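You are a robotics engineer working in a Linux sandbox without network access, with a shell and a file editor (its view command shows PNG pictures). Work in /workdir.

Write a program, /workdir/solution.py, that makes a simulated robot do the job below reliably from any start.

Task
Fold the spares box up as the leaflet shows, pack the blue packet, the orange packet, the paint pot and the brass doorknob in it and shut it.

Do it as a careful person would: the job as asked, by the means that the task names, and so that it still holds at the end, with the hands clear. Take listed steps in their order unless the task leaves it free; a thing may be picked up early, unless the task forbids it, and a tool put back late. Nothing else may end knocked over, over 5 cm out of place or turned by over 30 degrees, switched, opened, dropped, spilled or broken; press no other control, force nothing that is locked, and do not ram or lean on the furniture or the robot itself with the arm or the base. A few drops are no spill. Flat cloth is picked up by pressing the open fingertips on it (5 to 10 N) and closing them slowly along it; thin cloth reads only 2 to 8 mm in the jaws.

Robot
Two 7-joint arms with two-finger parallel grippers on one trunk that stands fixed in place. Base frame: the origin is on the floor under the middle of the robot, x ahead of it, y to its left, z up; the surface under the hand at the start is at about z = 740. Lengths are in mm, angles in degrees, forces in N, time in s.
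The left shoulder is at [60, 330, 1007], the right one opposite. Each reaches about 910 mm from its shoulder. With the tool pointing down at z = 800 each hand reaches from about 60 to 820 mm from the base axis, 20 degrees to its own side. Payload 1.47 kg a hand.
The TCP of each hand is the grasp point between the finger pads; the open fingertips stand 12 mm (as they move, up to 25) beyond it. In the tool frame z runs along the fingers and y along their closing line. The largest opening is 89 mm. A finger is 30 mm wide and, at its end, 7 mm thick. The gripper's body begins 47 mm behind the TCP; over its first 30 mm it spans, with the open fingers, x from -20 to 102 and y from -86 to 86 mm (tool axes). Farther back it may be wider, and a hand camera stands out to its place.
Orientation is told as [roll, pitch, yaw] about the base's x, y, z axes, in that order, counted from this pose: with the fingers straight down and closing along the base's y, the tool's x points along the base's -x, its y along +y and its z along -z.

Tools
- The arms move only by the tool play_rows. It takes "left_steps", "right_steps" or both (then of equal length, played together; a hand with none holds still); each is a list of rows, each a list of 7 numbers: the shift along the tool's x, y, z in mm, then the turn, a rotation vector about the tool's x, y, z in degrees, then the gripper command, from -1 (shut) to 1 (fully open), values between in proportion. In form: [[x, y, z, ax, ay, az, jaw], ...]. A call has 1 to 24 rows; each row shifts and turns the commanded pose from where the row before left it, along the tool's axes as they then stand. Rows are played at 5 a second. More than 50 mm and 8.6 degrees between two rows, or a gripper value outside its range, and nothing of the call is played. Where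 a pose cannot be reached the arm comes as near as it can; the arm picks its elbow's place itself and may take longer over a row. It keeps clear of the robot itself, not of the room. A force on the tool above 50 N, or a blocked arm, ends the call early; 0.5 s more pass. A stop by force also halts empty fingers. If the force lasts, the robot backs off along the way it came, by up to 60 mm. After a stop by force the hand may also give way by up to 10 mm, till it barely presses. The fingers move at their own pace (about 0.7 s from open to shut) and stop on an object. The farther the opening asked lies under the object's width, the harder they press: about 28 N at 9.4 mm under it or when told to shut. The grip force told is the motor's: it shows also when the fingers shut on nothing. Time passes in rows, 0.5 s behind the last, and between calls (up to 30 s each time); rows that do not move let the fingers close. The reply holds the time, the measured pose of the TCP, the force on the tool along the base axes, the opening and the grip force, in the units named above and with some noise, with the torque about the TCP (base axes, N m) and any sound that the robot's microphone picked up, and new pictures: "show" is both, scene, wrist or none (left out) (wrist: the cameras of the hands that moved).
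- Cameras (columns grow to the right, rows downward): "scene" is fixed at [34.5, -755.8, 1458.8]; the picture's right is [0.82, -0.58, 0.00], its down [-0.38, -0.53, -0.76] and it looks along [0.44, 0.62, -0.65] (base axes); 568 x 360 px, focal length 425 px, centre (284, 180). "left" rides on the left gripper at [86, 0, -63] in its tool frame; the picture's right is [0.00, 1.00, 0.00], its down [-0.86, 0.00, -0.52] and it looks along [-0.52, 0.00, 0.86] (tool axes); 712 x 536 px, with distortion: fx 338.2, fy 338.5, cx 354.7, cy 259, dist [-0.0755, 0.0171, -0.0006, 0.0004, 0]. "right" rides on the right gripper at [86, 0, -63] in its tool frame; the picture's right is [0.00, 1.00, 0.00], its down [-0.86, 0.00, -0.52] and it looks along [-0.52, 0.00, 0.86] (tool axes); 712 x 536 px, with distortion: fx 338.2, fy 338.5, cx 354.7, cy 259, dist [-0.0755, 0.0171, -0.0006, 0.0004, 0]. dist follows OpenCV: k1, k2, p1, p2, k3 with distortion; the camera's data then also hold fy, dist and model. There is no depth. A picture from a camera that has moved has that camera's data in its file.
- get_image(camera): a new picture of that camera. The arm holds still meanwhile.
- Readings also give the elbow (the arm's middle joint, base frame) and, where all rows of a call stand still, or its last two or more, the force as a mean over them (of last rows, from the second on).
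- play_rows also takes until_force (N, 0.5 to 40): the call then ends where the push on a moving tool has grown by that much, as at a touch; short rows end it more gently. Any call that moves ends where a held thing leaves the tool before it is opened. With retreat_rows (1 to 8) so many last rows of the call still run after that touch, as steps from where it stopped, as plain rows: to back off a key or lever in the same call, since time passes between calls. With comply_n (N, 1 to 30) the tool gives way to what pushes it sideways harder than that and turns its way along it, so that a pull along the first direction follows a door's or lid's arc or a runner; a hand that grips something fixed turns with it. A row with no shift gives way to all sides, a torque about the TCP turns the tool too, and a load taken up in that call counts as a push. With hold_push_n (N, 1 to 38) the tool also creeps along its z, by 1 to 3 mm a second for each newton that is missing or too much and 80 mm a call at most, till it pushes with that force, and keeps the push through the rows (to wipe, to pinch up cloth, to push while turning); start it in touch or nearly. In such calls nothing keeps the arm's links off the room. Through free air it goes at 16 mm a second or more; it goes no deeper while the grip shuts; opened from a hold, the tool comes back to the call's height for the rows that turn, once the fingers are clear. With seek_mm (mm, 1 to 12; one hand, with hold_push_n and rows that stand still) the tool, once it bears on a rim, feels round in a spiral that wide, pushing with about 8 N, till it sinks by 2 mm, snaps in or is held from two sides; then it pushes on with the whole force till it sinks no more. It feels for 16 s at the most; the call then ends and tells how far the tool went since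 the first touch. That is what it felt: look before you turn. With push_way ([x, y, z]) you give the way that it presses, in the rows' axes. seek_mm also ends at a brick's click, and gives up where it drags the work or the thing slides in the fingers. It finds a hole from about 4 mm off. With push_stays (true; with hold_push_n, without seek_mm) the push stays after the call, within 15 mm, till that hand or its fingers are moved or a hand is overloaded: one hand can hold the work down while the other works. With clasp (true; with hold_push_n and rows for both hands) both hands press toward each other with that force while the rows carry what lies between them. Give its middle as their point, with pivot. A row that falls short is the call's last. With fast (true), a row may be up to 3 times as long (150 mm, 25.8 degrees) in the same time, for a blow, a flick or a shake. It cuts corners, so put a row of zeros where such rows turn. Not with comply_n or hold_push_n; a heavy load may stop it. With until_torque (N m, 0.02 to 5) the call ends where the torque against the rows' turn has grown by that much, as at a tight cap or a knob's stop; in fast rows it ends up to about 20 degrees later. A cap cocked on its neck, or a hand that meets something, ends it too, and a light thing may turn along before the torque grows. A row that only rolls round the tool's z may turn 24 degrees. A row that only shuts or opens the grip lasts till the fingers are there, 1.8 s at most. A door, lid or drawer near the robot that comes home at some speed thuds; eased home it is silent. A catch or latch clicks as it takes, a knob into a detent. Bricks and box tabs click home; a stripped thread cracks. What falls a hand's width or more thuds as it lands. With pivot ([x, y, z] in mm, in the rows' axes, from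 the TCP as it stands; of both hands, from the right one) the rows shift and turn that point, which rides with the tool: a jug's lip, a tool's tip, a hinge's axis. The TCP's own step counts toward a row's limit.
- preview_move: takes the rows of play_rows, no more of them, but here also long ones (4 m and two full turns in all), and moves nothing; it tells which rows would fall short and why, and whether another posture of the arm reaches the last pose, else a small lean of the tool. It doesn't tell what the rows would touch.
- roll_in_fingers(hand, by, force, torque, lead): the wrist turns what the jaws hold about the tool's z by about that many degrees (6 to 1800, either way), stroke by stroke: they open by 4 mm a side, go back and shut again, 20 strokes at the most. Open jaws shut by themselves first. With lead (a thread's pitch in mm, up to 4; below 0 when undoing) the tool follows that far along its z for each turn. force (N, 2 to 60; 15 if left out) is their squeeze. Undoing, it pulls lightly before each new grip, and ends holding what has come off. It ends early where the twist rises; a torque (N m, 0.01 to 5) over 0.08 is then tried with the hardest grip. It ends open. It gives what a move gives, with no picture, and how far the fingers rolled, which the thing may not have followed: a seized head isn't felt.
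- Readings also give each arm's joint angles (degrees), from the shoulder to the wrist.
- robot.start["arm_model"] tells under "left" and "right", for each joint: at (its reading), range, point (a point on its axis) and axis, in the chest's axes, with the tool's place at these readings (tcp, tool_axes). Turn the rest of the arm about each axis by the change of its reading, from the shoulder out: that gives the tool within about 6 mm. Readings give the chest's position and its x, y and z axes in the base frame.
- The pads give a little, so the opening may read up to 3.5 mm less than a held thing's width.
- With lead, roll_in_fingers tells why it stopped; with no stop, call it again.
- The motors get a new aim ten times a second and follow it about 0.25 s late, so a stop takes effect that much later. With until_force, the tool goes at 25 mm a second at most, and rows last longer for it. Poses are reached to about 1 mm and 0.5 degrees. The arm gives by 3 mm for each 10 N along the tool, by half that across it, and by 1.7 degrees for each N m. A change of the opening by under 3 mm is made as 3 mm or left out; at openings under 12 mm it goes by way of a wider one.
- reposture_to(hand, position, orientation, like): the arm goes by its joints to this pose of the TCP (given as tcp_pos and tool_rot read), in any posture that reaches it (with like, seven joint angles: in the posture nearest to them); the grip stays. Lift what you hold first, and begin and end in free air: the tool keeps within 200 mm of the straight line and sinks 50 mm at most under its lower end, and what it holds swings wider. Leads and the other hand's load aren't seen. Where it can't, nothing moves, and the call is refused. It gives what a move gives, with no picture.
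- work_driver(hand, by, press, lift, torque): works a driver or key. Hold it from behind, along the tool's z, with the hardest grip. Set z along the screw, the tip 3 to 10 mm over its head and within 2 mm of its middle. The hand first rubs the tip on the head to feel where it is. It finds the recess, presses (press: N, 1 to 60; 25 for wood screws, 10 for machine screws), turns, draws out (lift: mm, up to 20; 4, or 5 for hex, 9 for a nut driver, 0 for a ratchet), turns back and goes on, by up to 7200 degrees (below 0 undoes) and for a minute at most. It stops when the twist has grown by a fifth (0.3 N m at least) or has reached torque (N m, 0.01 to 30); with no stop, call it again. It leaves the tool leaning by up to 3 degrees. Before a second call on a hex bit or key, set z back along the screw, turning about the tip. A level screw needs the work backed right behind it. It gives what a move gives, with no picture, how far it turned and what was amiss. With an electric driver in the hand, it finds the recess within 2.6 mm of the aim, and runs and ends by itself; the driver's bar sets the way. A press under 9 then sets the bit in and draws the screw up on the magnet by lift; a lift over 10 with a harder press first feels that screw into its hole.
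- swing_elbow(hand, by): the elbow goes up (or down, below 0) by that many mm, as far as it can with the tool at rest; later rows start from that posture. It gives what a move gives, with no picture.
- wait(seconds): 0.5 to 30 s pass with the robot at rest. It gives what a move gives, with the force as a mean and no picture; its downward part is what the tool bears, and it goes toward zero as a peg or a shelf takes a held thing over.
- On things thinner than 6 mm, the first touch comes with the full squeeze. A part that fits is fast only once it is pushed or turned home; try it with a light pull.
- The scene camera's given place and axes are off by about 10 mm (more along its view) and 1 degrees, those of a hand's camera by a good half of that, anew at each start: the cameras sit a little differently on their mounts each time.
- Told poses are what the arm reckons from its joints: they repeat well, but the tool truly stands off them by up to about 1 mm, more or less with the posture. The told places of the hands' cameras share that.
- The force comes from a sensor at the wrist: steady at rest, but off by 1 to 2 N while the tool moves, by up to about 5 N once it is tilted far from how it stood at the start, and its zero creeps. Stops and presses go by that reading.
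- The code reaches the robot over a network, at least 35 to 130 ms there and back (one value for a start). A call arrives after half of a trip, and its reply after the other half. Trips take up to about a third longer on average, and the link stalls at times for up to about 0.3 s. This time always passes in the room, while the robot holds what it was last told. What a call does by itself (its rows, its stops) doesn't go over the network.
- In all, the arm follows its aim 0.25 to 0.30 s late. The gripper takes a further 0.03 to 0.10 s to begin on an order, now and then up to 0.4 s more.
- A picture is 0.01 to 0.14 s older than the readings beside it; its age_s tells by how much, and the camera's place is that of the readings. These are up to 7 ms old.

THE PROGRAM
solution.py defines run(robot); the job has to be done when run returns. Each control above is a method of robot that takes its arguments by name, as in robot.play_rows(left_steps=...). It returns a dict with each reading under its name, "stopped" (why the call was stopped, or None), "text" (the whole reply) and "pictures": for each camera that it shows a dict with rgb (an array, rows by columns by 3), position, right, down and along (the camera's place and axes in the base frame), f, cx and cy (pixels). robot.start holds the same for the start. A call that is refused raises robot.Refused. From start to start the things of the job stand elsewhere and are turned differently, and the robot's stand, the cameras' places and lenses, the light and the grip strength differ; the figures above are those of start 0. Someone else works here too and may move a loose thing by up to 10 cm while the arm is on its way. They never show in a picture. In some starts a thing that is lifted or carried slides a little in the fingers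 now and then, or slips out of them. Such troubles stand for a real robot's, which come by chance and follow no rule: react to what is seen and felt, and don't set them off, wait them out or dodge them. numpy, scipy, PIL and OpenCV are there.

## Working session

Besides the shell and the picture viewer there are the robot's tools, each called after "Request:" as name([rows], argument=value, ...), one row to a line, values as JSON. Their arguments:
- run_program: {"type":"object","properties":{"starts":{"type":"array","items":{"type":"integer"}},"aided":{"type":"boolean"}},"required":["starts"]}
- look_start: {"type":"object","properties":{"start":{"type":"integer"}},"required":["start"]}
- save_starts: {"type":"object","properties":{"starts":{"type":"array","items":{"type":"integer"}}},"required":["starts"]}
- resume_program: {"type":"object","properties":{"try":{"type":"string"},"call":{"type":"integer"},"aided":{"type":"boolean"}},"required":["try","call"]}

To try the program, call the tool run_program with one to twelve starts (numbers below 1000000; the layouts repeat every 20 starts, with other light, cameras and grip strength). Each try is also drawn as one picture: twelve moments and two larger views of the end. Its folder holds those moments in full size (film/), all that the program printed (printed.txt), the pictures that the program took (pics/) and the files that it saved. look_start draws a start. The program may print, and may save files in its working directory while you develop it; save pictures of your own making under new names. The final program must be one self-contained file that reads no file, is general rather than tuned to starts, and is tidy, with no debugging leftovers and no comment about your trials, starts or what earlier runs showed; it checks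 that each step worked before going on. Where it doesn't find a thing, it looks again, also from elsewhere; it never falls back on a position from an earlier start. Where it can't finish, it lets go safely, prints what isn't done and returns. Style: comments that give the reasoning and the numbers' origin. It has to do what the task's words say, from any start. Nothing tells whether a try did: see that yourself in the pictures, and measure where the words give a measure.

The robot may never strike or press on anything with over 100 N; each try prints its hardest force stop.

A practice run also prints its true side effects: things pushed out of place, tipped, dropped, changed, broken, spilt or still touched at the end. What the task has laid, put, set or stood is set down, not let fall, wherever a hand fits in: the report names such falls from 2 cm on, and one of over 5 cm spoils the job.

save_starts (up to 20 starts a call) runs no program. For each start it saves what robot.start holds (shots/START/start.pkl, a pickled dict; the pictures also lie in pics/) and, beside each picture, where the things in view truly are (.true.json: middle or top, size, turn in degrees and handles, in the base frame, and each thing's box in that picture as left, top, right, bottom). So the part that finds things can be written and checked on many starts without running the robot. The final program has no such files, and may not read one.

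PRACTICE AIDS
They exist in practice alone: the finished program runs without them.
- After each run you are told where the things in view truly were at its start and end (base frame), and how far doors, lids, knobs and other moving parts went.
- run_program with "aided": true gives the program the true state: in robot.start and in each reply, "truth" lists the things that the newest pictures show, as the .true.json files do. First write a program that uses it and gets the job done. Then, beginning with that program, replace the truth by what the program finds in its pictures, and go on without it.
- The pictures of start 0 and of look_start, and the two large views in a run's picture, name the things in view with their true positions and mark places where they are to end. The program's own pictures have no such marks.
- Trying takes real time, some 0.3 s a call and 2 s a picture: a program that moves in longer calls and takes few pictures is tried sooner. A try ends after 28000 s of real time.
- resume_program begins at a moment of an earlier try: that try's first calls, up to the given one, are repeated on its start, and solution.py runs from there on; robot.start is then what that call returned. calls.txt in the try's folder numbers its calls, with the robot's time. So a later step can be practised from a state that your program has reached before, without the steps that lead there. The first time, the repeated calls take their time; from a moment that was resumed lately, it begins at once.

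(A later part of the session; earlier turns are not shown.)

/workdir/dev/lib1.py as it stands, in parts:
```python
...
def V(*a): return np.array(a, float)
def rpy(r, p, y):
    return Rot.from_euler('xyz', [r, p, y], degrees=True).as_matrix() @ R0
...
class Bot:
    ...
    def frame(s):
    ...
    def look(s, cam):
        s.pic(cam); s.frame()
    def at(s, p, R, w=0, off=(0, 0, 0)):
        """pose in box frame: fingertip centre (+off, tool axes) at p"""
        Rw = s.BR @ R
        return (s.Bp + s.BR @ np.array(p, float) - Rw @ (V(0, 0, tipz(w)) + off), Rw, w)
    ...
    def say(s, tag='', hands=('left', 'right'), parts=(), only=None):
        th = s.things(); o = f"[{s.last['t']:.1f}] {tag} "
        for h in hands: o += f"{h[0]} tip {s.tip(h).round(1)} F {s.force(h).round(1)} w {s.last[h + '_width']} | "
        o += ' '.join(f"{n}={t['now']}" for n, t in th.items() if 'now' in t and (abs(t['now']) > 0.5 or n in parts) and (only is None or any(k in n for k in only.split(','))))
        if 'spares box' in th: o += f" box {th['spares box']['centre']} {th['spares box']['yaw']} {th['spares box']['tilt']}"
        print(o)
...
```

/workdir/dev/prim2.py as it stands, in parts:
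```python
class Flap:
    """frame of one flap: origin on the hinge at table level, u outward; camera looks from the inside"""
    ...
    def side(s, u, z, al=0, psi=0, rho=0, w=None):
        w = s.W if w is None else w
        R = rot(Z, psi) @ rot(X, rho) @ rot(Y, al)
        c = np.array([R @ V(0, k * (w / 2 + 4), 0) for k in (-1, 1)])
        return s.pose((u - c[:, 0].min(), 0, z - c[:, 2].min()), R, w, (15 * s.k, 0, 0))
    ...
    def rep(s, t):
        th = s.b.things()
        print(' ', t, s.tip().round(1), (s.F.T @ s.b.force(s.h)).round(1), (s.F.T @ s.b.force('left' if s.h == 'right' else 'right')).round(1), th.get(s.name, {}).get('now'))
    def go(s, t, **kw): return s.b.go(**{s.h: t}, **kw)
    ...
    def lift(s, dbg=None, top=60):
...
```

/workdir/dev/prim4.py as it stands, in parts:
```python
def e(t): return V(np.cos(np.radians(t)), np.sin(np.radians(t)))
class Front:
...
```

```bash
cd /workdir; ls; ls runs | tail -8; cat dev/lib1.py dev/prim2.py
```

```text
a.png
b.png
dev
m0.png
m1.png
pics
runs
shots
solution.py
start0
015_start4
016_start4
017_start4
018_start4
019_start4
020_start18
020_start24
020_start4
import numpy as np, cv2, json, pickle
from scipy.spatial.transform import Rotation as Rot

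R0 = np.diag([-1.0, 1.0, -1.0])
X, Y, Z = np.eye(3)
def V(*a): return np.array(a, float)
def rpy(r, p, y):
    return Rot.from_euler('xyz', [r, p, y], degrees=True).as_matrix() @ R0
def rot(axis, deg):
    a = np.array(axis, float); a /= np.linalg.norm(a)
    return Rot.from_rotvec(a * np.radians(deg)).as_matrix()
def tipz(w):
    return np.sqrt(55.0**2 - (w / 2 - 9.0)**2) - 29.9
def jaw_of(w): return float(np.clip(w / 44.5 - 1, -1, 1))

class Bot:
    def __init__(s, robot):
        s.r = robot; s.last = robot.start
        s.cmd = {}; s.w = {}
        s.Bp = V(0, 0, 0); s.BR = np.eye(3)
        for h in ('left', 'right'):
            s.sync(h); s.w[h] = s.last[h + '_width']
    def pose(s, h):
        return np.array(s.last[h + '_tcp_pos'], float), rpy(*s.last[h + '_tool_rot'])
    def sync(s, h):
        s.cmd[h] = s.pose(h)
    def things(s):
        return {t['name'].replace('spares box ', ''): t for t in s.last.get('truth', [])}
    def frame(s):
        th = s.things()
        c = th['spares box']['centre']; yaw = th['spares box']['yaw']
        est = []
        for n, loc in (('right front ear', (111.25, -88.2)), ('left front ear', (-111.25, -88.2)), ('right back ear', (111.25, 88.2)), ('left back ear', (-111.25, 88.2)), ('front wall', (0, -91.6)), ('back wall', (0, 91.6)), ('left side', (-86.5, 0)), ('right side', (86.5, 0))):
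            if n in th and ('ear' not in n or abs(th[n]['pivot'][2] - 741.5) < 1.1) and (n not in ('lid', 'lid flap')): est.append((loc, th[n]['pivot'][:2]))
        est.append(((0, 0), c[:2]))
        A = np.array([e[0] for e in est], float); B = np.array([e[1] for e in est], float)
        if len(A) > 2:
            a = A - A.mean(0); b = B - B.mean(0)
            yaw = np.degrees(np.arctan2((a[:, 0] * b[:, 1] - a[:, 1] * b[:, 0]).sum(), (a * b).sum()))
        s.BR = rot(Z, yaw); s.Bp = V(*(B.mean(0) - s.BR[:2, :2] @ A.mean(0)), 740); s.yaw = yaw
        print('frame', s.Bp.round(1), round(yaw, 2))
    def look(s, cam):
        s.pic(cam); s.frame()
    def at(s, p, R, w=0, off=(0, 0, 0)):
        """pose in box frame: fingertip centre (+off, tool axes) at p"""
        Rw = s.BR @ R
        return (s.Bp + s.BR @ np.array(p, float) - Rw @ (V(0, 0, tipz(w)) + off), Rw, w)
    def tip(s, h, off=(0, 0, 0)):
        p, R = s.pose(h)
        return s.BR.T @ (p + R @ (V(0, 0, tipz(s.last[h + '_width'])) + off) - s.Bp)
    def force(s, h):
        return s.BR.T @ np.array(s.last[h + '_wrist_force'])
    def go(s, show=None, step=40, turn=8, n=1, **kw):
        tg = {h: kw.pop(h) for h in ('left', 'right') if h in kw}
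        tg = {h: (t if isinstance(t, list) else [t]) for h, t in tg.items()}
        K = max(len(t) for t in tg.values())
        rows = {h: [] for h in tg}
        for k in range(K):
            N = n; cur = {h: t[min(k, len(t) - 1)] for h, t in tg.items()}
            for h, t in cur.items():
                p0, Ra = s.cmd[h]
                N = max(N, int(np.ceil(np.linalg.norm(np.array(t[0]) - p0) / step)), int(np.ceil(np.degrees(np.linalg.norm(rv0 := Rot.from_matrix(Ra.T @ t[1]).as_rotvec())) / (23.5 if turn == 8 and np.abs(rv0[:2]).max() < 1e-7 and np.linalg.norm(np.array(t[0]) - p0) < 1e-6 else turn))))
            for h, t in cur.items():
                p0, Ra = s.cmd[h]; rv = Rot.from_matrix(Ra.T @ t[1]).as_rotvec() / N
                if len(t) > 2: s.w[h] = t[2]
                d = (np.array(t[0]) - p0) / N; R = Ra
                for i in range(N):
                    rows[h].append([*map(float, R.T @ d), *map(float, np.degrees(rv)), jaw_of(s.w[h])])
                    R = R @ Rot.from_rotvec(rv).as_matrix()
                s.cmd[h] = (np.array(t[0], float), t[1])
        N = len(next(iter(rows.values())))
        for i in range(0, N, 24):
            a = {h + '_steps': r[i:i + 24] for h, r in rows.items()}
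            if show and i + 24 >= N: a['show'] = show
            s.last = s.r.play_rows(**a, **kw)
            extra = [l for l in s.last['text'].split('\n') if not any(l.startswith(k) for k in ('t:', 'left_', 'right_', 'chest', 'left joints allow', 'right joints allow'))]
            if extra and not any('as much as was asked' in e for e in extra): print('  !!', [e[:160] for e in extra])
            if s.last['stopped'] or 'out of reach' in s.last['text']:
                for h in tg: s.sync(h)
                break
        return s.last
    def fix(s, h, t):
        """move to t, then take out the residual"""
        s.go(**{h: t}); s.sync(h); s.go(**{h: t})
    def pic(s, cam='scene'):
        r = s.r.get_image(camera=cam)
        if 'truth' in r: s.last['truth'] = r['truth']
        return r
    def say(s, tag='', hands=('left', 'right'), parts=(), only=None):
        th = s.things(); o = f"[{s.last['t']:.1f}] {tag} "
        for h in hands: o += f"{h[0]} tip {s.tip(h).round(1)} F {s.force(h).round(1)} w {s.last[h + '_width']} | "
        o += ' '.join(f"{n}={t['now']}" for n, t in th.items() if 'now' in t and (abs(t['now']) > 0.5 or n in parts) and (only is None or any(k in n for k in only.split(','))))
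        if 'spares box' in th: o += f" box {th['spares box']['centre']} {th['spares box']['yaw']} {th['spares box']['tilt']}"
        print(o)
    def press(s, h, t, depth=3.0, f=2.5):
        """down till touch, then depth more"""
        p, R, w = t
        s.go(**{h: (p + V(0, 0, 6), R, w)})
        s.go(**{h: (p - V(0, 0, 6), R, w)}, step=1.5, until_force=f)
        s.sync(h); p = s.cmd[h][0]
        z = s.tip(h)[2]
        s.go(**{h: (p - V(0, 0, depth), R, w)})
        return z
    def hold(s, h, t, f=10):
        p, R, w = t
        s.go(**{h: (p + V(0, 0, 4), R, w)})
        way = R.T @ V(0, 0, -1)
        s.last = s.r.play_rows(**{h + '_steps': [[0, 0, 0, 0, 0, 0, jaw_of(w)]] * 6}, hold_push_n=f, push_way=[float(v) for v in way], push_stays=True)
        s.sync(h)
class Flap:
    """frame of one flap: origin on the hinge at table level, u outward; camera looks from the inside"""
    W = 50; N = 7.5
    def __init__(s, b, h, name, org, udeg, L, camin=True):
        s.b, s.h, s.name, s.L = b, h, name, L
        s.F = rot(Z, udeg); s.org = V(*org, 0); s.dz = 0; s.du = 0
        s.Rh = rpy(0, 0, 0 if camin else 180); s.k = 1 if camin else -1
    def pose(s, p, R, w, off=(0, 0, 0)):
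        return s.b.at(s.org + s.F @ (V(*p) + V(s.du, 0, s.dz)), s.F @ R @ s.Rh, w, off)
    def side(s, u, z, al=0, psi=0, rho=0, w=None):
        w = s.W if w is None else w
        R = rot(Z, psi) @ rot(X, rho) @ rot(Y, al)
        c = np.array([R @ V(0, k * (w / 2 + 4), 0) for k in (-1, 1)])
        return s.pose((u - c[:, 0].min(), 0, z - c[:, 2].min()), R, w, (15 * s.k, 0, 0))
    def tip(s):
        return s.F.T @ (s.b.tip(s.h, (15 * s.k, 0, 0)) - s.org)
    def rep(s, t):
        th = s.b.things()
        print(' ', t, s.tip().round(1), (s.F.T @ s.b.force(s.h)).round(1), (s.F.T @ s.b.force('left' if s.h == 'right' else 'right')).round(1), th.get(s.name, {}).get('now'))
    def go(s, t, **kw): return s.b.go(**{s.h: t}, **kw)
    def arc(s, th):
        L = s.L
        al = np.interp(th, [7, 20, 60, 100], [0, 18, 18, 8]); a = np.radians(th); c = np.radians(al)
        ov = np.interp(th, [7, 40, 70], [4.5, 4.5, 9]); pre = np.interp(th, [7, 15, 30, 60], [4.5, 4, 3, 2.5])
        E = V(L * np.cos(a) + 1.5 * np.sin(a), 1.5 + L * np.sin(a) - 1.5 * np.cos(a))
        d = max(c, np.pi / 2 - a) * 0 + min(c, np.pi / 2 - a)
        P = E - ov * V(np.sin(d), np.cos(d)) - pre * V(np.cos(d), -np.sin(d))
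        return s.side(P[0], max(P[1], 0.5 + 31 * np.sin(c)), al)
    def lift(s, dbg=None, top=60):
        L = s.L
        s.go(s.side(L + 7, 5, 0, 3))
        s.go(s.side(L + 7, -1.5, 0, 3), step=1, until_force=2.5); s.b.sync(s.h)
        zt = s.tip()[2]
        s.go(s.side(L + 5, zt, 0, 3)); s.go(s.side(L - 7, zt, 0, 3), step=1, until_force=4); s.b.sync(s.h)
        e = s.tip()[0] - 29 * np.sin(np.radians(3)) + 0.3
        s.dz = zt; s.du = e - L; print('  du %.1f dz %.1f' % (s.du, s.dz))
        u = L - 3.5
        s.go(s.side(u, 0, 0, 3), step=2)
        fu = (s.F.T @ s.b.force(s.h))[0]
        if fu < s.N - 1:
            u -= min(3.5, (s.N - fu) / 1.5); s.go(s.side(u, 0, 0, 3), step=2)
        s.rep(f'pre {L - u:.1f}')
        s.go(s.side(u, 0.5, 0, 3, 5.5), turn=2, show=dbg)
        s.go([s.side(u, 0.5, 0, 0, 5.5), s.side(u, 0.5, 0, -3, 5.5)], turn=1.5, show=dbg)
        s.go([s.side(u, 0.5, 0, -3, 0), s.side(u, 0.5, 0, 0, 0)], turn=3, show=dbg); s.rep('level')
        path = []
        for th in np.arange(12, top + 1, 6):
            path.append(s.arc(th))
            if dbg and th % 12 == 0: s.go(path, show=dbg); path = []; s.rep(th)
        if path: s.go(path)
```

```bash
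cd /workdir; cat dev/prim3.py dev/prim4.py; tail -30 solution.py
```

```text
def yawpath(b, h, p, y0, y1, w):
    p0 = b.cmd[h][0]; n = int(abs(y1 - y0) / 22) + 1
    return [(p0 + (np.array(p) - p0) * k / n, rpy(0, 0, y0 + (y1 - y0) * k / n), w) for k in range(1, n + 1)]
def holder(b, h, x, y, lean=30, f=25, w=40):
    R = rot(X, -lean) @ rpy(0, 0, 270) if h == 'left' else rot(X, lean) @ rpy(0, 0, 90)
    z = 3 + 15 * np.sin(np.radians(lean))
    b.go(**{h: b.at((x, y, 80), R, w)}, step=48)
    b.go(**{h: b.at((x, y, z + 4), R, w)}); b.bias = b.force(h); b.hf = f
    brace(b, h, None)
def brace(b, h, want, tol=1.0):
    R = b.cmd[h][1]; way = [float(v) for v in R.T @ V(0, 0, -1)]; j = jaw_of(b.w[h])
    d = V(0, 0, 0)
    if want is not None:
        d[:2] = (np.array(want) + (b.force(h) - b.bias)[:2]) / 1.8
    n = 6 if want is None else 3
    b.last = b.r.play_rows(**{h + '_steps': [[*map(float, R.T @ b.BR @ d / n), 0, 0, 0, j]] * n}, hold_push_n=b.hf, push_way=way, push_stays=True)
    b.sync(h)
    print('  brace', want, d.round(1), 'bias', b.bias.round(1), 'net', (b.force(h) - b.bias).round(1), b.tip(h).round(1), b.last['stopped'])
def unhold(b, h, z=90):
    p, R = b.cmd[h]
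    for k in range(3):
        b.go(**{h: (p + V(0, 0, z), R)}, step=30)
        if not b.last['stopped']: break
def side(b, h, name, org, udeg, L=48, top=162, dbg=None):
    f = Flap(b, h, name, org, udeg, L)
    f.go(f.side(L + 7, 70, 0, 3), step=48)
    f.lift(dbg)
    f.go([f.arc(x) for x in np.linspace(68, top, 11)])
    f.go(f.arc(top), n=21, show='wrist'); f.rep('top'); b.say('', (), only='ear')
    for k in range(3):
        f.go([f.arc(x) for x in np.linspace(top - 15 if k == 0 else 120, 80, 4)] + [f.side(25, 40, 5), f.side(25, 75, 0)], show='wrist')
        if not b.last['stopped']: break
    f.rep('rest'); b.say('', (), only='ear')
def ear(b, h, sx, sy, name, top=140, hold=0, dbg=None):
    R = rpy(0, 0, 270 if sy > 0 else 90)
    def P(o, s, z, w): return b.at((sx * (86.5 + o + w / 2), sy * (88.2 + s + 15), z), R, w)
    def C(psi, r, w):
        a = np.radians(psi)
        return P(-r * np.sin(a) + 1.5 * np.cos(a) + np.interp(psi, [70, 100], [9, 0]), r * np.cos(a) + 1.5 * np.sin(a), 17, w)
    b.go(**{h: P(45, 28, 75, 52)}, step=48)
    b.go(**{h: [P(45, 28, 17, 52)] + [C(a, 36, 52) for a in range(15, 121, 15)]}, step=20)
    a = np.radians(top); w = 42 * np.sin(a) - 1.5 * np.cos(a) + 1.5
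    b.go(**{h: C(top, 42, w)}, n=4)
    b.go(**{h: C(top, 42, w)}, n=int(hold * 5) + 1, show=dbg)
    if dbg: b.say('ear top', (h,), only=name)
    b.go(**{h: [C(120, 36, 52)] * 2 + [C(90, 36, 52), P(-36, 24, 17, 52), P(-36, 24, 85, 52)]}, show='wrist')
    b.say(name, (h,), only=name)
def e(t): return V(np.cos(np.radians(t)), np.sin(np.radians(t)))
class Front:
    def __init__(s, b, h='right'):
        s.b, s.h = b, h; s.F = rot(Z, -90); s.org = V(0, -91.6, 0); s.Rh = rpy(0, 0, 270)
    def pose(s, uz, al, w, off=(0, 0, 0)):
        return s.b.at(s.org + s.F @ V(uz[0], 0, uz[1]), s.F @ rot(Y, al) @ s.Rh, w, off)
    def pinch(s, th, phi, w, g=18, share=0.5):
        P = V(0, 1.5) + 48.1 * e(th) + 6.8 * e(th + phi * share) + g * e(th + phi)
        return s.pose(P, 90 - th - phi, w)
    def outer(s, uz, al, w):
        """outer fingertip's pad edge at uz"""
        return s.pose(V(*uz) - w / 2 * e(-al), al, w)
    def go(s, t, **kw): return s.b.go(**{s.h: t}, **kw)
    def rep(s, tag):
        th = s.b.things(); f = s.F.T @ s.b.force(s.h); t = s.F.T @ (s.b.tip(s.h) - s.org)
        print(f"[{s.b.last['t']:.0f}] {tag} tip {t[0]:.1f} {t[2]:.1f} F {f[0]:.1f} {f[2]:.1f} w {s.b.last[s.h + '_width']}", *[th.get(n, {}).get('now') for n in ('front wall', 'wall top', 'inner wall', 'left front ear', 'right front ear', 'left side', 'right side')], th.get('spares box', {}).get('centre'))
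    def face(s, th, phi, r=32, a=5):
        H2 = V(0, 1.5) + 48.1 * e(th) + 6.8 * e(th + a)
        return H2 + r * e(th + phi) + 1.5 * e(th + phi - 90)
    def inner(s, uz, al, w):
        return s.pose(V(*uz) + w / 2 * e(-al), al, w)
    def both(s, th, phi, ro, a=5):
        I = s.face(th, phi, 32, a); O = V(0, 1.5) + ro * e(th) + 1.5 * e(th - 90); d = O - I
        return s.inner(I, -np.degrees(np.arctan2(d[1], d[0])), np.linalg.norm(d))
def tray(b):
    b.go(left=(V(480, 250, 950), rpy(0, 0, 0), 50), right=yawpath(b, 'right', (380, b.Bp[1] - 220, 950), 0, 90, 40), turn=8)
    holder(b, 'right', 0, -40); brace(b, 'right', (4, 0))
    side(b, 'left', 'right side', (86.5, 20), 0); b.frame()
    b.go(left=yawpath(b, 'left', b.at((0, 140, 90), R0)[0], 0, 90, 50), turn=8)
    b.go(left=yawpath(b, 'left', b.at((-140, 60, 90), R0)[0], 90, 180, 50), turn=8)
    brace(b, 'right', (-4, 0)); b.look('left')
    side(b, 'left', 'left side', (-86.5, 20), 180); b.frame()
    b.go(left=yawpath(b, 'left', b.at((-140, 130, 90), R0)[0], 180, 270, 50), turn=8)
    ear(b, 'left', -1, 1, 'left back ear', 150, 1, dbg='wrist')
    ear(b, 'left', 1, 1, 'right back ear', 150, 1, dbg='wrist')
    unhold(b, 'right')
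    b.go(right=b.at((0, -150, 90), rpy(0, 0, 90), 52))
    holder(b, 'left', 0, 55); b.look('left')
    ear(b, 'right', -1, -1, 'left front ear', dbg='wrist')
    ear(b, 'right', 1, -1, 'right front ear', dbg='wrist')
    b.go(right=b.at((0, -215, 90), rpy(0, 0, 90), 30))
    b.go(right=[b.at((0, -215, 90), rpy(0, 0, a), 30) for a in (180, 270)]); b.look('right')
    f = Flap(b, 'right', 'front wall', (0, -91.6), -90, 100.4); f.W = 30; f.N = 5
    f.go(f.side(107, 70, 0, 3), step=48)
    f.lift(None, 84)
    f.go([f.arc(x) for x in np.linspace(84, 40, 4)] + [f.side(110, 60, 0), f.side(110, 120, 0)], show='wrist'); b.say('rest', (), only='wall')
    f = Front(b)
    b.go(right=b.at((0, -220, 120), rpy(0, 0, 270), 40)); b.go(right=b.at((0, -220, 120), rpy(0, 0, 180), 40))
    f.go([f.pinch(36, 3, 30, 75), f.pinch(36, 3, 30)])
    f.go(f.pinch(36, 3, 0), n=3)
    f.go([f.pinch(th, phi, 0, share=0.12) for th, phi in ((24, 30), (12, 60), (8, 90), (8, 118))], turn=6)
    f.go(f.pinch(8, 118, 0, share=0.12), n=14, show='wrist'); f.rep('bent')
    f.go([f.pinch(15, 90, 0, share=0.1), f.pinch(32, 58, 0, share=0.03)], turn=8)
    f.go(f.pinch(32, 58, 44, share=0.03), n=3); f.go(f.pinch(32, 58, 44, 70), show='wrist'); f.rep('free')
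def roll(b):
    f = Front(b)
    f.go([f.inner((75, 115), 20, 44), f.inner((70, 80), 40, 44), f.inner((58, 66), 45, 44)])
    f.go(f.inner(f.face(50, 65), 50, 44), step=8)
    for th, phi, ro, a in ((66, 76, 42, 4), (78, 64, 42, 3), (86, 58, 42, 3), (86, 78, 40, 5), (86, 98, 36, 8), (86, 120, 31, 12), (87, 140, 28, 15), (88, 155, 25, 25), (89, 168, 22, 45)):
        f.go(f.both(th, phi, ro, a), n=3, show='wrist', until_force=20); f.rep((th, phi))
        if b.last['stopped'] and 'force' in b.last['stopped']: return
    f.go(f.pose((-3.4, 20), 0, 0), n=4, show='wrist'); f.rep('squeeze')
    f.go(f.pose((-3.4, 10), 0, 0), n=5, show='wrist', until_force=25); f.rep('down')
    f.go(f.pose((-3.4, 14), 0, 40), n=3); f.go(f.pose((-3.4, 90), 0, 40), show='wrist'); f.rep('free')
    ear(b, 'right', -1, -1, 'left front ear', dbg='wrist')
    ear(b, 'right', 1, -1, 'right front ear', dbg='wrist')
    b.go(right=b.at((0, -215, 90), rpy(0, 0, 90), 30))
    b.go(right=[b.at((0, -215, 90), rpy(0, 0, a), 30) for a in (180, 270)]); b.look('right')
    f = Flap(b, 'right', 'front wall', (0, -91.6), -90, 100.4); f.W = 30; f.N = 5
    f.go(f.side(107, 70, 0, 3), step=48)
    f.lift(None, 84)
    f.go([f.arc(x) for x in np.linspace(84, 40, 4)] + [f.side(110, 60, 0), f.side(110, 120, 0)], show='wrist'); b.say('rest', (), only='wall')
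    f = Front(b)
    b.go(right=b.at((0, -220, 120), rpy(0, 0, 270), 40)); b.go(right=b.at((0, -220, 120), rpy(0, 0, 180), 40))
    f.go([f.pinch(36, 3, 30, 75), f.pinch(36, 3, 30)])
    f.go(f.pinch(36, 3, 0), n=3)
    f.go([f.pinch(th, phi, 0, share=0.12) for th, phi in ((24, 30), (12, 60), (8, 90), (8, 118))], turn=6)
    f.go(f.pinch(8, 118, 0, share=0.12), n=14, show='wrist'); f.rep('bent')
    f.go([f.pinch(15, 90, 0, share=0.1), f.pinch(32, 58, 0, share=0.03)], turn=8)
    f.go(f.pinch(32, 58, 44, share=0.03), n=3); f.go(f.pinch(32, 58, 44, 70), show='wrist'); f.rep('free')
def roll(b):
    f = Front(b)
    f.go([f.inner((75, 115), 20, 44), f.inner((70, 80), 40, 44), f.inner((58, 66), 45, 44)])
    f.go(f.inner(f.face(50, 65), 50, 44), step=8)
    for th, phi, ro, a in ((66, 76, 42, 4), (78, 64, 42, 3), (86, 58, 42, 3), (86, 78, 40, 5), (86, 98, 36, 8), (86, 120, 31, 12), (87, 140, 28, 15), (88, 155, 25, 25), (89, 168, 22, 45)):
        f.go(f.both(th, phi, ro, a), n=3, show='wrist', until_force=20); f.rep((th, phi))
        if b.last['stopped'] and 'force' in b.last['stopped']: return
    f.go(f.pose((-3.4, 20), 0, 0), n=4, show='wrist'); f.rep('squeeze')
    f.go(f.pose((-3.4, 10), 0, 0), n=5, show='wrist', until_force=25); f.rep('down')
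    f.go(f.pose((-3.4, 14), 0, 40), n=3); f.go(f.pose((-3.4, 90), 0, 40), show='wrist'); f.rep('free')
def run(robot):
    b = Bot(robot); b.last['truth'] = robot.start['truth']; b.frame()
    tray(b); roll(b)
    b.pic('scene')
```

```bash
cd /workdir; ls runs/020_start4 runs/020_start4/pics | head -80; grep -v 'stops so far' runs/020_start4/printed.txt | cut -c1-200 | tail -32; tail -40 runs/020_start4/calls.txt | cut -c1-100
```

```text
runs/020_start4:
calls.txt
film
film.png
pics
printed.txt
solution.py

runs/020_start4/pics:
000_left.json
000_left.png
000_right.json
000_right.png
000_scene.json
000_scene.png
022_left.json
022_left.png
023_left.json
023_left.png
025_left.json
025_left.png
031_left.json
031_left.png
046_left.json
046_left.png
048_left.json
048_left.png
049_left.json
049_left.png
056_left.json
056_left.png
057_left.json
057_left.png
063_left.json
063_left.png
064_left.json
064_left.png
073_left.json
073_left.png
078_right.json
078_right.png
079_right.json
079_right.png
084_right.json
084_right.png
085_right.json
085_right.png
089_right.json
089_right.png
102_right.json
102_right.png
110_right.json
110_right.png
113_right.json
113_right.png
117_right.json
117_right.png
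118_right.json
118_right.png
119_right.json
119_right.png
120_right.json
120_right.png
121_right.json
121_right.png
123_right.json
123_right.png
124_right.json
124_right.png
125_right.json
125_right.png
126_right.json
126_right.png
127_right.json
127_right.png
128_right.json
128_right.png
131_right.json
131_right.png
132_scene.json
frame [362.8  74.6 740. ] 2.42
[86.9] ear top l tip [-77.6  68.2  16.9] F [-3.4  2.2  1.4] w 32.8 | left back ear=-15.0 box [362.0, 73.0, 741.0] 3.0 0
[89.5] left back ear l tip [-76.  127.   85.2] F [ 0.2 -0.2 -0.2] w 52.0 | left back ear=-13.6 box [362.0, 73.0, 741.0] 3.0 0
[99.4] ear top l tip [76.3 68.7 17.8] F [-0.3  0.2 -0.1] w 24.4 | right back ear=149.7 box [362.0, 74.0, 741.0] 3.0 0
[101.3] right back ear l tip [ 76.7 128.9  85.4] F [ 0.3  0.3 -0.1] w 52.4 | right back ear=83.8 box [362.0, 74.0, 741.0] 3.0 0
  !! ['stopped in row 3 (right hand): the held thing left the tool; the commanded pose is now the measured one']
  brace None [0. 0. 0.] bias [-0.1 -0.2 -0.8] net [-4.4  4.6 25.2] [ 1.7 55.8 10.1] None
frame [362.   73.2 740. ] 3.22
[116.8] ear top r tip [-73.9 -72.9  16.9] F [-0.1 -0.7 -0.8] w 29.2 | left front ear=140.6 box [363.0, 73.0, 741.0] 3.0 0
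[118.8] left front ear r tip [ -77.1 -127.7   84.6] F [-0.5 -0.1 -0.3] w 52.4 | left front ear=74.9 box [363.0, 73.0, 741.0] 3.0 0
[126.1] ear top r tip [ 73.3 -72.4  16.9] F [ 2.1 -1.4  0.3] w 30.0 | right front ear=140.0 box [363.0, 73.0, 741.0] 3.0 0
[128.1] right front ear r tip [  75.8 -127.5   84.3] F [-0.4  0.2 -0.1] w 52.0 | right front ear=74.1 box [363.0, 73.0, 741.0] 3.0 0
frame [363.   72.6 740. ] 3.07
  du 1.0 dz -0.1
  pre 3.5 [ 1.02e+02 -0.00e+00 -1.00e-01] [ 6.8 -0.9  1.6] [-1.2 -2.3 24.4] 0.0
  level [100.9  -0.2  -0.2] [ 6.8 -0.5  1.3] [-1.9 -2.5 24.9] 1.8
[152.0] rest inner wall=1.4 wall top=1.3 front wall=36.6 box [364.0, 73.0, 741.0] 3.0 0
[166] bent tip 43.7 25.9 F 2.1 2.9 w 2.9 8.9 9.7 106.7 74.8 74.0 81.3 79.7 [364.0, 72.0, 741.0]
[171] free tip 44.3 102.8 F 0.3 -0.5 w 43.9 30.3 1.1 55.9 74.8 74.0 81.3 79.7 [364.0, 73.0, 741.0]
[176] (66, 76) tip 9.6 56.2 F 2.3 -2.7 w 39.3 63.5 3.2 73.3 83.1 82.3 79.8 78.2 [364.0, 73.0, 741.0]
[178] (78, 64) tip -0.9 60.2 F 1.8 -2.0 w 41.2 76.3 1.9 62.0 86.4 86.0 79.8 78.2 [364.0, 73.0, 741.0]
[180] (86, 58) tip -7.3 60.1 F 2.9 -3.1 w 41.6 83.5 1.5 59.9 88.1 87.9 79.8 78.2 [364.0, 73.0, 741.0]
[181] (86, 78) tip -11.3 54.6 F 0.9 -1.0 w 40.0 85.6 3.2 72.5 88.6 88.5 79.8 78.2 [364.0, 73.0, 741.0]
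[182] (86, 98) tip -12.5 47.2 F 0.7 0.4 w 37.2 86.3 5.8 88.1 88.7 88.7 79.8 78.2 [364.0, 73.0, 741.0]
  !! ['stopped in row 3 (right hand): the held thing left the tool; the commanded pose is now the measured one']
[184] (86, 120) tip -13.2 43.2 F 0.4 1.3 w 32.4 89.2 7.5 97.8 89.4 89.4 80.3 80.5 [364.0, 73.0, 741.0]
[186] (87, 140) tip -12.7 40.7 F 0.5 17.4 w 28.3 90.6 10.0 106.6 90.7 90.7 81.6 81.7 [364.0, 73.0, 741.0]
[188] (88, 155) tip -10.6 38.1 F 2.3 22.6 w 25.2 89.7 14.0 114.0 89.6 89.6 83.1 83.1 [364.0, 73.0, 741.0]
[189] (89, 168) tip -9.6 36.3 F 2.9 26.8 w 23.1 89.9 18.3 117.2 89.8 89.8 84.2 84.2 [364.0, 73.0, 741.0]
[191] squeeze tip -7.0 30.6 F 3.0 23.8 w 18.9 89.6 34.1 118.8 89.6 89.6 86.0 86.0 [364.0, 73.0, 741.0]
[193] down tip -3.0 20.8 F 10.1 27.2 w 9.2 90.6 57.1 122.0 90.0 90.0 87.5 87.5 [364.0, 73.0, 741.0]
[196] free tip -4.3 87.9 F 0.2 -0.5 w 40.0 51.2 26.0 70.5 85.5 85.4 87.7 87.7 [364.0, 73.0, 741.0]
65 128.1 s play_rows
66 130.4 s play_rows
67 132.7 s play_rows
68 132.8 s get_image
69 134.4 s play_rows
70 135.5 s play_rows
71 137.6 s play_rows
72 138.5 s play_rows
73 140.3 s play_rows
74 141.4 s play_rows
75 142.6 s play_rows
76 144.6 s play_rows
77 146.1 s play_rows
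78 149.6 s play_rows
79 152.0 s play_rows
80 153.4 s play_rows
81 155.1 s play_rows
82 157.5 s play_rows
83 159.2 s play_rows
84 163.0 s play_rows
85 166.5 s play_rows
86 168.3 s play_rows
87 170.0 s play_rows
88 171.0 s play_rows
89 173.1 s play_rows
90 174.7 s play_rows
91 176.4 s play_rows
92 178.2 s play_rows
93 179.5 s play_rows
94 181.3 s play_rows
95 182.5 s play_rows
96 184.4 s play_rows
97 186.2 s play_rows
98 188.1 s play_rows
99 189.3 s play_rows
100 191.3 s play_rows
101 193.0 s play_rows
102 194.3 s play_rows
103 196.1 s play_rows
104 196.2 s get_image
```

View /workdir/start0/pics/000_scene.png

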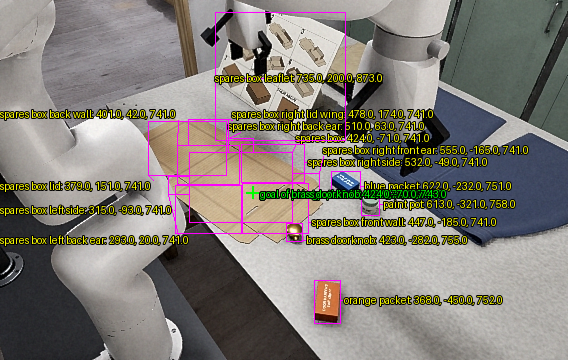

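```bash
cd /workdir; cat dev/ortho.py | head -50; python3 -c "
import cv2,numpy as np
ims=[cv2.imread('runs/020_start4/pics/%d_right.png'%i) for i in (113,119,124,128)]
m=np.vstack([np.hstack(ims[:2]),np.hstack(ims[2:])]); cv2.imwrite('a.png',cv2.resize(m,None,fx=0.8,fy=0.8,interpolation=cv2.INTER_AREA))"
```

```text
import numpy as np, cv2, pickle, json
def project(pic, P):
    d = P - pic['position']
    z = d @ pic['along']; zz = np.where(z > 1, z, 1)
    x = d @ pic['right'] / zz; y = d @ pic['down'] / zz
    ok = z > 1
    if 'dist' in pic:
        k1, k2, p1, p2, k3 = pic['dist']; r2 = x*x + y*y
        ok &= r2 < 2.4
        g = 1 + r2*(k1 + r2*(k2 + r2*k3))
        x, y = x*g + 2*p1*x*y + p2*(r2 + 2*x*x), y*g + p1*(r2 + 2*y*y) + 2*p2*x*y
    u = pic['f']*x + pic['cx']; v = pic.get('fy', pic['f'])*y + pic['cy']
    return np.where(ok, u, -9), np.where(ok, v, -9)
def load(path):
    p = json.load(open(path + '.json'))
    for k in ('position', 'right', 'down', 'along', 'dist'):
        if k in p: p[k] = np.array(p[k], float)
    p['rgb'] = cv2.imread(path + '.png')[:, :, ::-1].copy()
    return p
if __name__ == '__main__':
    xs = np.arange(950, 50, -3.); ys = np.arange(750, -700, -3.)
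    P = np.stack([*np.meshgrid(xs, ys, indexing='ij'), np.full((len(xs), len(ys)), 741.)], -1)
    out = []
    for s in range(20):
        d = pickle.load(open(f'shots/{s}/start.pkl', 'rb'))
        p = d['pictures']['scene']; u, v = project(p, P)
        im = cv2.remap(p['rgb'], u.astype('f4'), v.astype('f4'), cv2.INTER_LINEAR)
        for x in range(100, 950, 100): cv2.line(im, (0, int((950-x)/3)), (8, int((950-x)/3)), (255,255,0), 1); cv2.putText(im, str(x), (9, int((950-x)/3)+3), 0, .3, (255,255,0))
        for y in (330, -330): cv2.circle(im, (int((750-y)/3), int((950-60)/3)), 20, (255,0,0), 1)
        cv2.putText(im, str(s), (440, 20), 0, .7, (255,0,0), 2)
        out.append(im)
    cv2.imwrite('a.png', np.vstack([np.hstack(out[r*4:r*4+4]) for r in range(5)])[:, :, ::-1])
```

View /workdir/a.png

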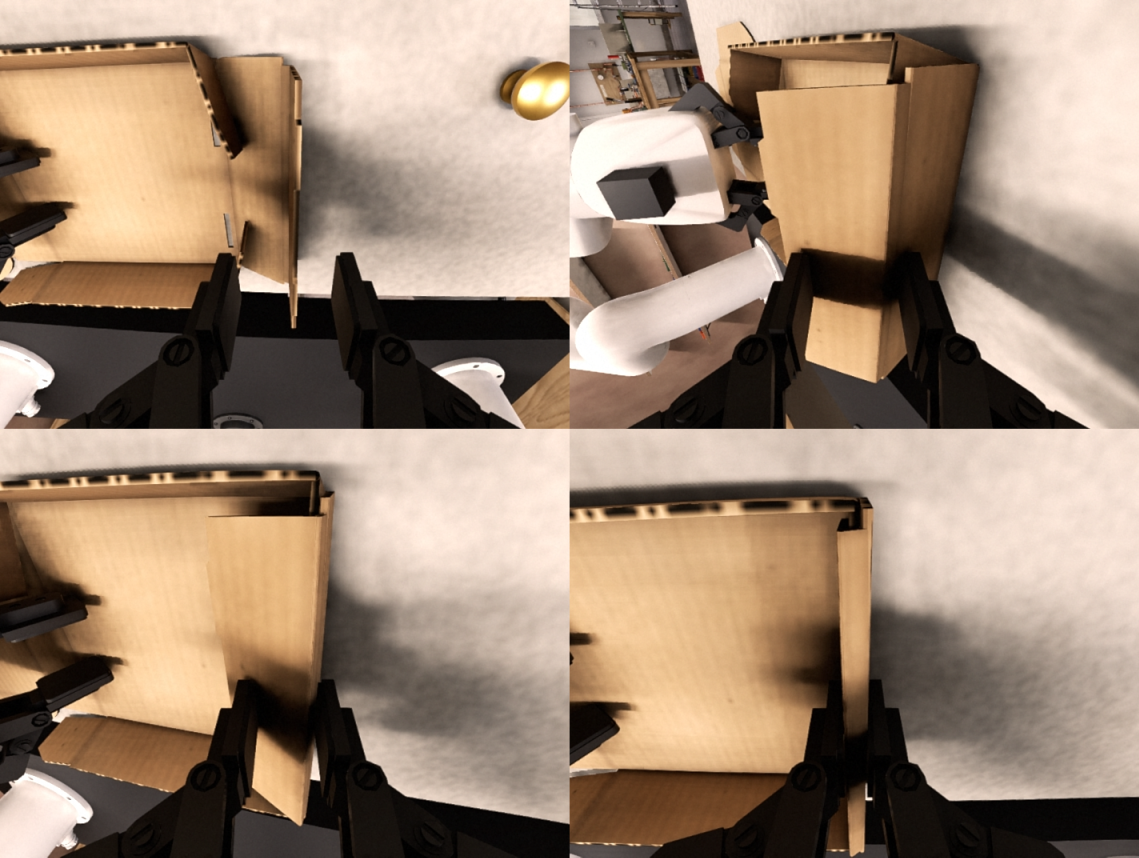

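```bash
cd /workdir; cat > dev/exp.sh <<'EOF'
#!/bin/bash
cat dev/lib1.py dev/prim2.py dev/prim3.py dev/prim4.py dev/prim5.py > solution.py; cat >> solution.py; python3 -m py_compile solution.py
EOF
chmod +x dev/exp.sh
cat > dev/prim5.py <<'EOF'
def nudge(b, h, sx, y, yaw):
    R = rpy(0, 0, yaw)
    def P(o, z): return b.at((sx * (88 + o - 26), y, z), R, 52)
    b.go(**{h: [P(18, 85), P(18, 36)]}, step=45)
    b.go(**{h: P(-2, 36)}, n=4, show='wrist'); b.say('nudge', (h,), only='side')
    b.go(**{h: [P(14, 36), P(14, 85)]}, show='wrist'); b.say('', (), only='side,ear')
EOF
dev/exp.sh <<'EOF'
def run(robot):
    b = Bot(robot); b.last['truth'] = robot.start['truth']; b.frame(); b.hf = 25
    b.w['left'] = 40; b.w['right'] = 52
    nudge(b, 'right', 1, -50, 90); nudge(b, 'right', -1, -50, 90)
    b.go(right=b.at((0, -215, 90), rpy(0, 0, 90), 30))
    b.go(right=[b.at((0, -215, 90), rpy(0, 0, a), 30) for a in (180, 270)]); b.look('right')
    f = Flap(b, 'right', 'front wall', (0, -91.6), -90, 100.4); f.W = 30; f.N = 5
    f.go(f.side(107, 70, 0, 3), step=48)
    f.lift(None, 84)
    g = Front(b); b.look('right'); g.rep('84')
    for phi in (0, 10, 25, 45, 65, 85):
        P = V(0, 49.6) + 43 * e(90 + phi) + 1.5 * e(phi)
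        f.go(f.side(P[0], P[1], 0), n=3, show='wrist'); g.rep(phi)
    for u, z in ((-60, 50), (-60, 42), (-58, 35)):
        f.go(f.side(u, z, 0), n=3, show='wrist'); g.rep((u, z))
    f.go(f.side(-58, 35, 0), n=10, show='wrist'); g.rep('hold')
    f.go([f.side(-55, 55, 0), f.side(-30, 95, 0), f.side(10, 120, 0)], step=20, show='wrist'); g.rep('free')
EOF
```

```text
(no output)
```

Request:
resume_program(try="020_start4", call=65, aided=true)

```text
start 4: the program ran to its end; ended at 175 s after 32 calls; force stops 0; side effects: spares box is still touched; picture: runs/021_start4/film.png
truly, at the start (base frame, mm): spares box middle [361.0, 74.0, 741.0], turned 3.0 degrees; blue packet middle [402.0, -390.0, 751.0], turned 38.0 degrees; spares box inside top [361.0, 76.0, 743.0], turned 3.0 degrees; orange packet middle [581.0, -309.0, 752.0], turned 142.0 degrees; paint pot middle [476.0, -292.0, 758.0], turned -107.0 degrees; brass doorknob middle [450.0, -218.0, 755.0], turned 112.0 degrees; spares box right front ear middle [477.0, -38.0, 741.0], turned to -0.0 degrees (shut 90.0, open 0.0); spares box right side middle [472.0, 79.0, 741.0], turned to 0.0 degrees (shut 90.0, open 0.0); spares box front wall middle [366.0, -42.0, 741.0], turned to -0.0 degrees (shut 90.0, open 0.0); spares box wall top middle [368.0, -69.0, 741.0], turned to -0.0 degrees (shut 90.0, open 0.0); spares box inner wall middle [369.0, -96.0, 741.0], turned to 0.0 degrees (shut 90.0, open 0.0); spares box right back ear middle [466.0, 194.0, 741.0], turned to 0.0 degrees (shut 90.0, open 0.0); spares box left front ear middle [256.0, -48.0, 741.0], turned to -0.0 degrees (shut 90.0, open 0.0); spares box back wall middle [356.0, 190.0, 741.0], turned to -0.0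 degrees (shut 90.0, open 0.0); spares box left side middle [251.0, 69.0, 741.0], turned to 0.0 degrees (shut 90.0, open 0.0); spares box left back ear middle [246.0, 184.0, 741.0], turned to 0.0 degrees (shut 90.0, open 0.0)
truly, at the end (base frame, mm): spares box middle [364.0, 73.0, 741.0], turned 3.0 degrees; blue packet middle [402.0, -390.0, 751.0], turned 38.0 degrees; spares box inside top [364.0, 74.0, 743.0], turned 3.0 degrees; orange packet middle [581.0, -309.0, 752.0], turned 142.0 degrees; paint pot middle [476.0, -292.0, 758.0], turned -107.0 degrees; brass doorknob middle [450.0, -218.0, 755.0], turned 112.0 degrees; spares box back wall middle [358.0, 188.0, 741.0], turned to 0.0 degrees (shut 90.0, open 0.0); spares box right back ear middle [421.0, 167.0, 768.0], turned to 82.6 degrees (shut 90.0, open 0.0); spares box inner wall middle [370.0, -39.0, 806.0], turned to 45.5 degrees (shut 90.0, open 0.0); spares box wall top middle [370.0, -50.0, 782.0], turned to 22.9 degrees (shut 90.0, open 0.0); spares box right side middle [453.0, 77.0, 766.0], turned to 84.3 degrees (shut 90.0, open 0.0); spares box left side middle [275.0, 68.0, 766.0], turned to 84.4 degrees (shut 90.0, open 0.0); spares box front wall middle [369.0, -34.0, 760.0], turned to 51.4 degrees (shut 90.0, open 0.0); spares box right front ear middle [428.0, -16.0, 768.0], turned to 82.8 degrees (shut 90.0, open 0.0); spares box left front ear middle [309.0, -22.0, 768.0], turned to 82.8 degrees (shut 90.0, open 0.0); spares box lid middle [353.0, 299.0, 741.0], turned to -0.0 degrees (shut 90.0, open 0.0)
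truly, parts that move: spares box right front ear turns from 90 (shut) to 0 (open) degrees: -0 at the start, -58.8 to 140 on the way, 82.8 at the end; spares box right side turns from 90 (shut) to 0 (open) degrees: 0 at the start, 0 to 154.9 on the way, 84.3 at the end; spares box front wall turns from 90 (shut) to 0 (open) degrees: -0 at the start, -0 to 91.7 on the way, 51.4 at the end; spares box wall top turns from 90 (shut) to 0 (open) degrees: -0 at the start, -0 to 46.6 on the way, 22.9 at the end; spares box inner wall turns from 90 (shut) to 0 (open) degrees: 0 at the start, 0 to 85.6 on the way, 45.5 at the end; spares box right back ear turns from 90 (shut) to 0 (open) degrees: 0 at the start, -58.7 to 149.7 on the way, 82.6 at the end; spares box left front ear turns from 90 (shut) to 0 (open) degrees: -0 at the start, -74.5 to 140.6 on the way, 82.8 at the end; spares box back wall turns from 90 (shut) to 0 (open) degrees: -0 at the start, -0 to -0 on the way, 0 at the end
frame [363.   72.6 740. ] 3.07
[131.2] nudge r tip [ 61.2 -49.9  36.7] F [ 0.9 -0.5  0. ] w 52.0 | right side=90.6 left side=87.3 box [363.0, 73.0, 741.0] 3.0 0
[132.6]  right back ear=83.1 right front ear=74.1 right side=88.7 left back ear=-13.7 left side=87.3 left front ear=74.9 box [363.0, 73.0, 741.0] 3.0 0
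[135.9] nudge r tip [-60.7 -49.9  36.8] F [-2.2  0.8 -0.4] w 52.4 | left side=92.0 right side=88.7 box [363.0, 72.0, 741.0] 3.0 0
[137.2]  right back ear=83.1 left front ear=74.9 left side=91.9 left back ear=-13.7 right side=88.7 right front ear=74.1 box [363.0, 72.0, 741.0] 3.0 0
frame [363.4  72.4 740. ] 2.89
  du 4.0 dz 0.2
  pre 6.6 [101.9   0.2   0.3] [5.8 0.3 0.8] [-1.1 -2.2 25.1] -0.0
  level [ 1.01e+02  1.00e-01 -2.00e-01] [ 5.5 -0.3  0.2] [-1.3 -2.4 25. ] 1.5
frame [363.6  72.6 740. ] 2.89
[159] 84 tip 27.4 89.5 F 1.6 0.1 w 30.0 76.2 8.3 7.3 86.8 86.4 81.6 80.0 [364.0, 73.0, 741.0]
[160] 0 tip 20.6 92.6 F 1.3 -0.2 w 30.0 82.1 6.8 6.0 88.0 87.8 81.6 80.0 [364.0, 73.0, 741.0]
[162] 10 tip 13.8 92.3 F 1.5 -0.6 w 29.6 86.6 6.4 5.7 88.9 88.8 81.6 80.0 [364.0, 73.0, 741.0]
[163] 25 tip 3.0 90.1 F 2.3 1.1 w 29.6 90.7 10.1 8.4 91.6 91.5 81.6 80.0 [364.0, 73.0, 741.0]
[164] 45 tip -10.2 82.7 F 2.6 3.1 w 30.0 91.6 25.0 13.1 99.4 97.7 81.4 79.9 [364.0, 73.0, 741.0]
[165] 65 tip -20.1 71.5 F 1.2 4.2 w 30.0 91.7 44.3 15.3 99.8 98.4 81.4 80.2 [364.0, 73.0, 741.0]
[167] 85 tip -24.9 57.7 F 1.2 4.8 w 30.0 91.3 46.2 38.0 97.3 97.2 81.7 81.7 [364.0, 73.0, 741.0]
[168] (-60, 50) tip -39.8 54.5 F 5.8 10.4 w 30.0 91.4 46.6 43.3 98.2 98.2 82.1 82.1 [364.0, 73.0, 741.0]
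[169] (-60, 42) tip -41.6 49.9 F 3.9 13.9 w 30.4 91.2 38.1 65.6 96.1 96.1 82.4 82.4 [364.0, 73.0, 741.0]
[170] (-58, 35) tip -42.2 42.1 F -0.3 10.6 w 30.4 90.8 39.4 81.2 93.4 93.4 83.5 83.5 [364.0, 73.0, 741.0]
[173] hold tip -41.4 38.9 F -1.0 4.8 w 30.0 90.2 41.7 85.6 92.5 92.5 84.3 84.3 [364.0, 73.0, 741.0]
[175] free tip 28.7 120.0 F 0.1 -0.4 w 30.0 51.4 22.9 45.5 82.8 82.8 84.4 84.3 [364.0, 73.0, 741.0]
```

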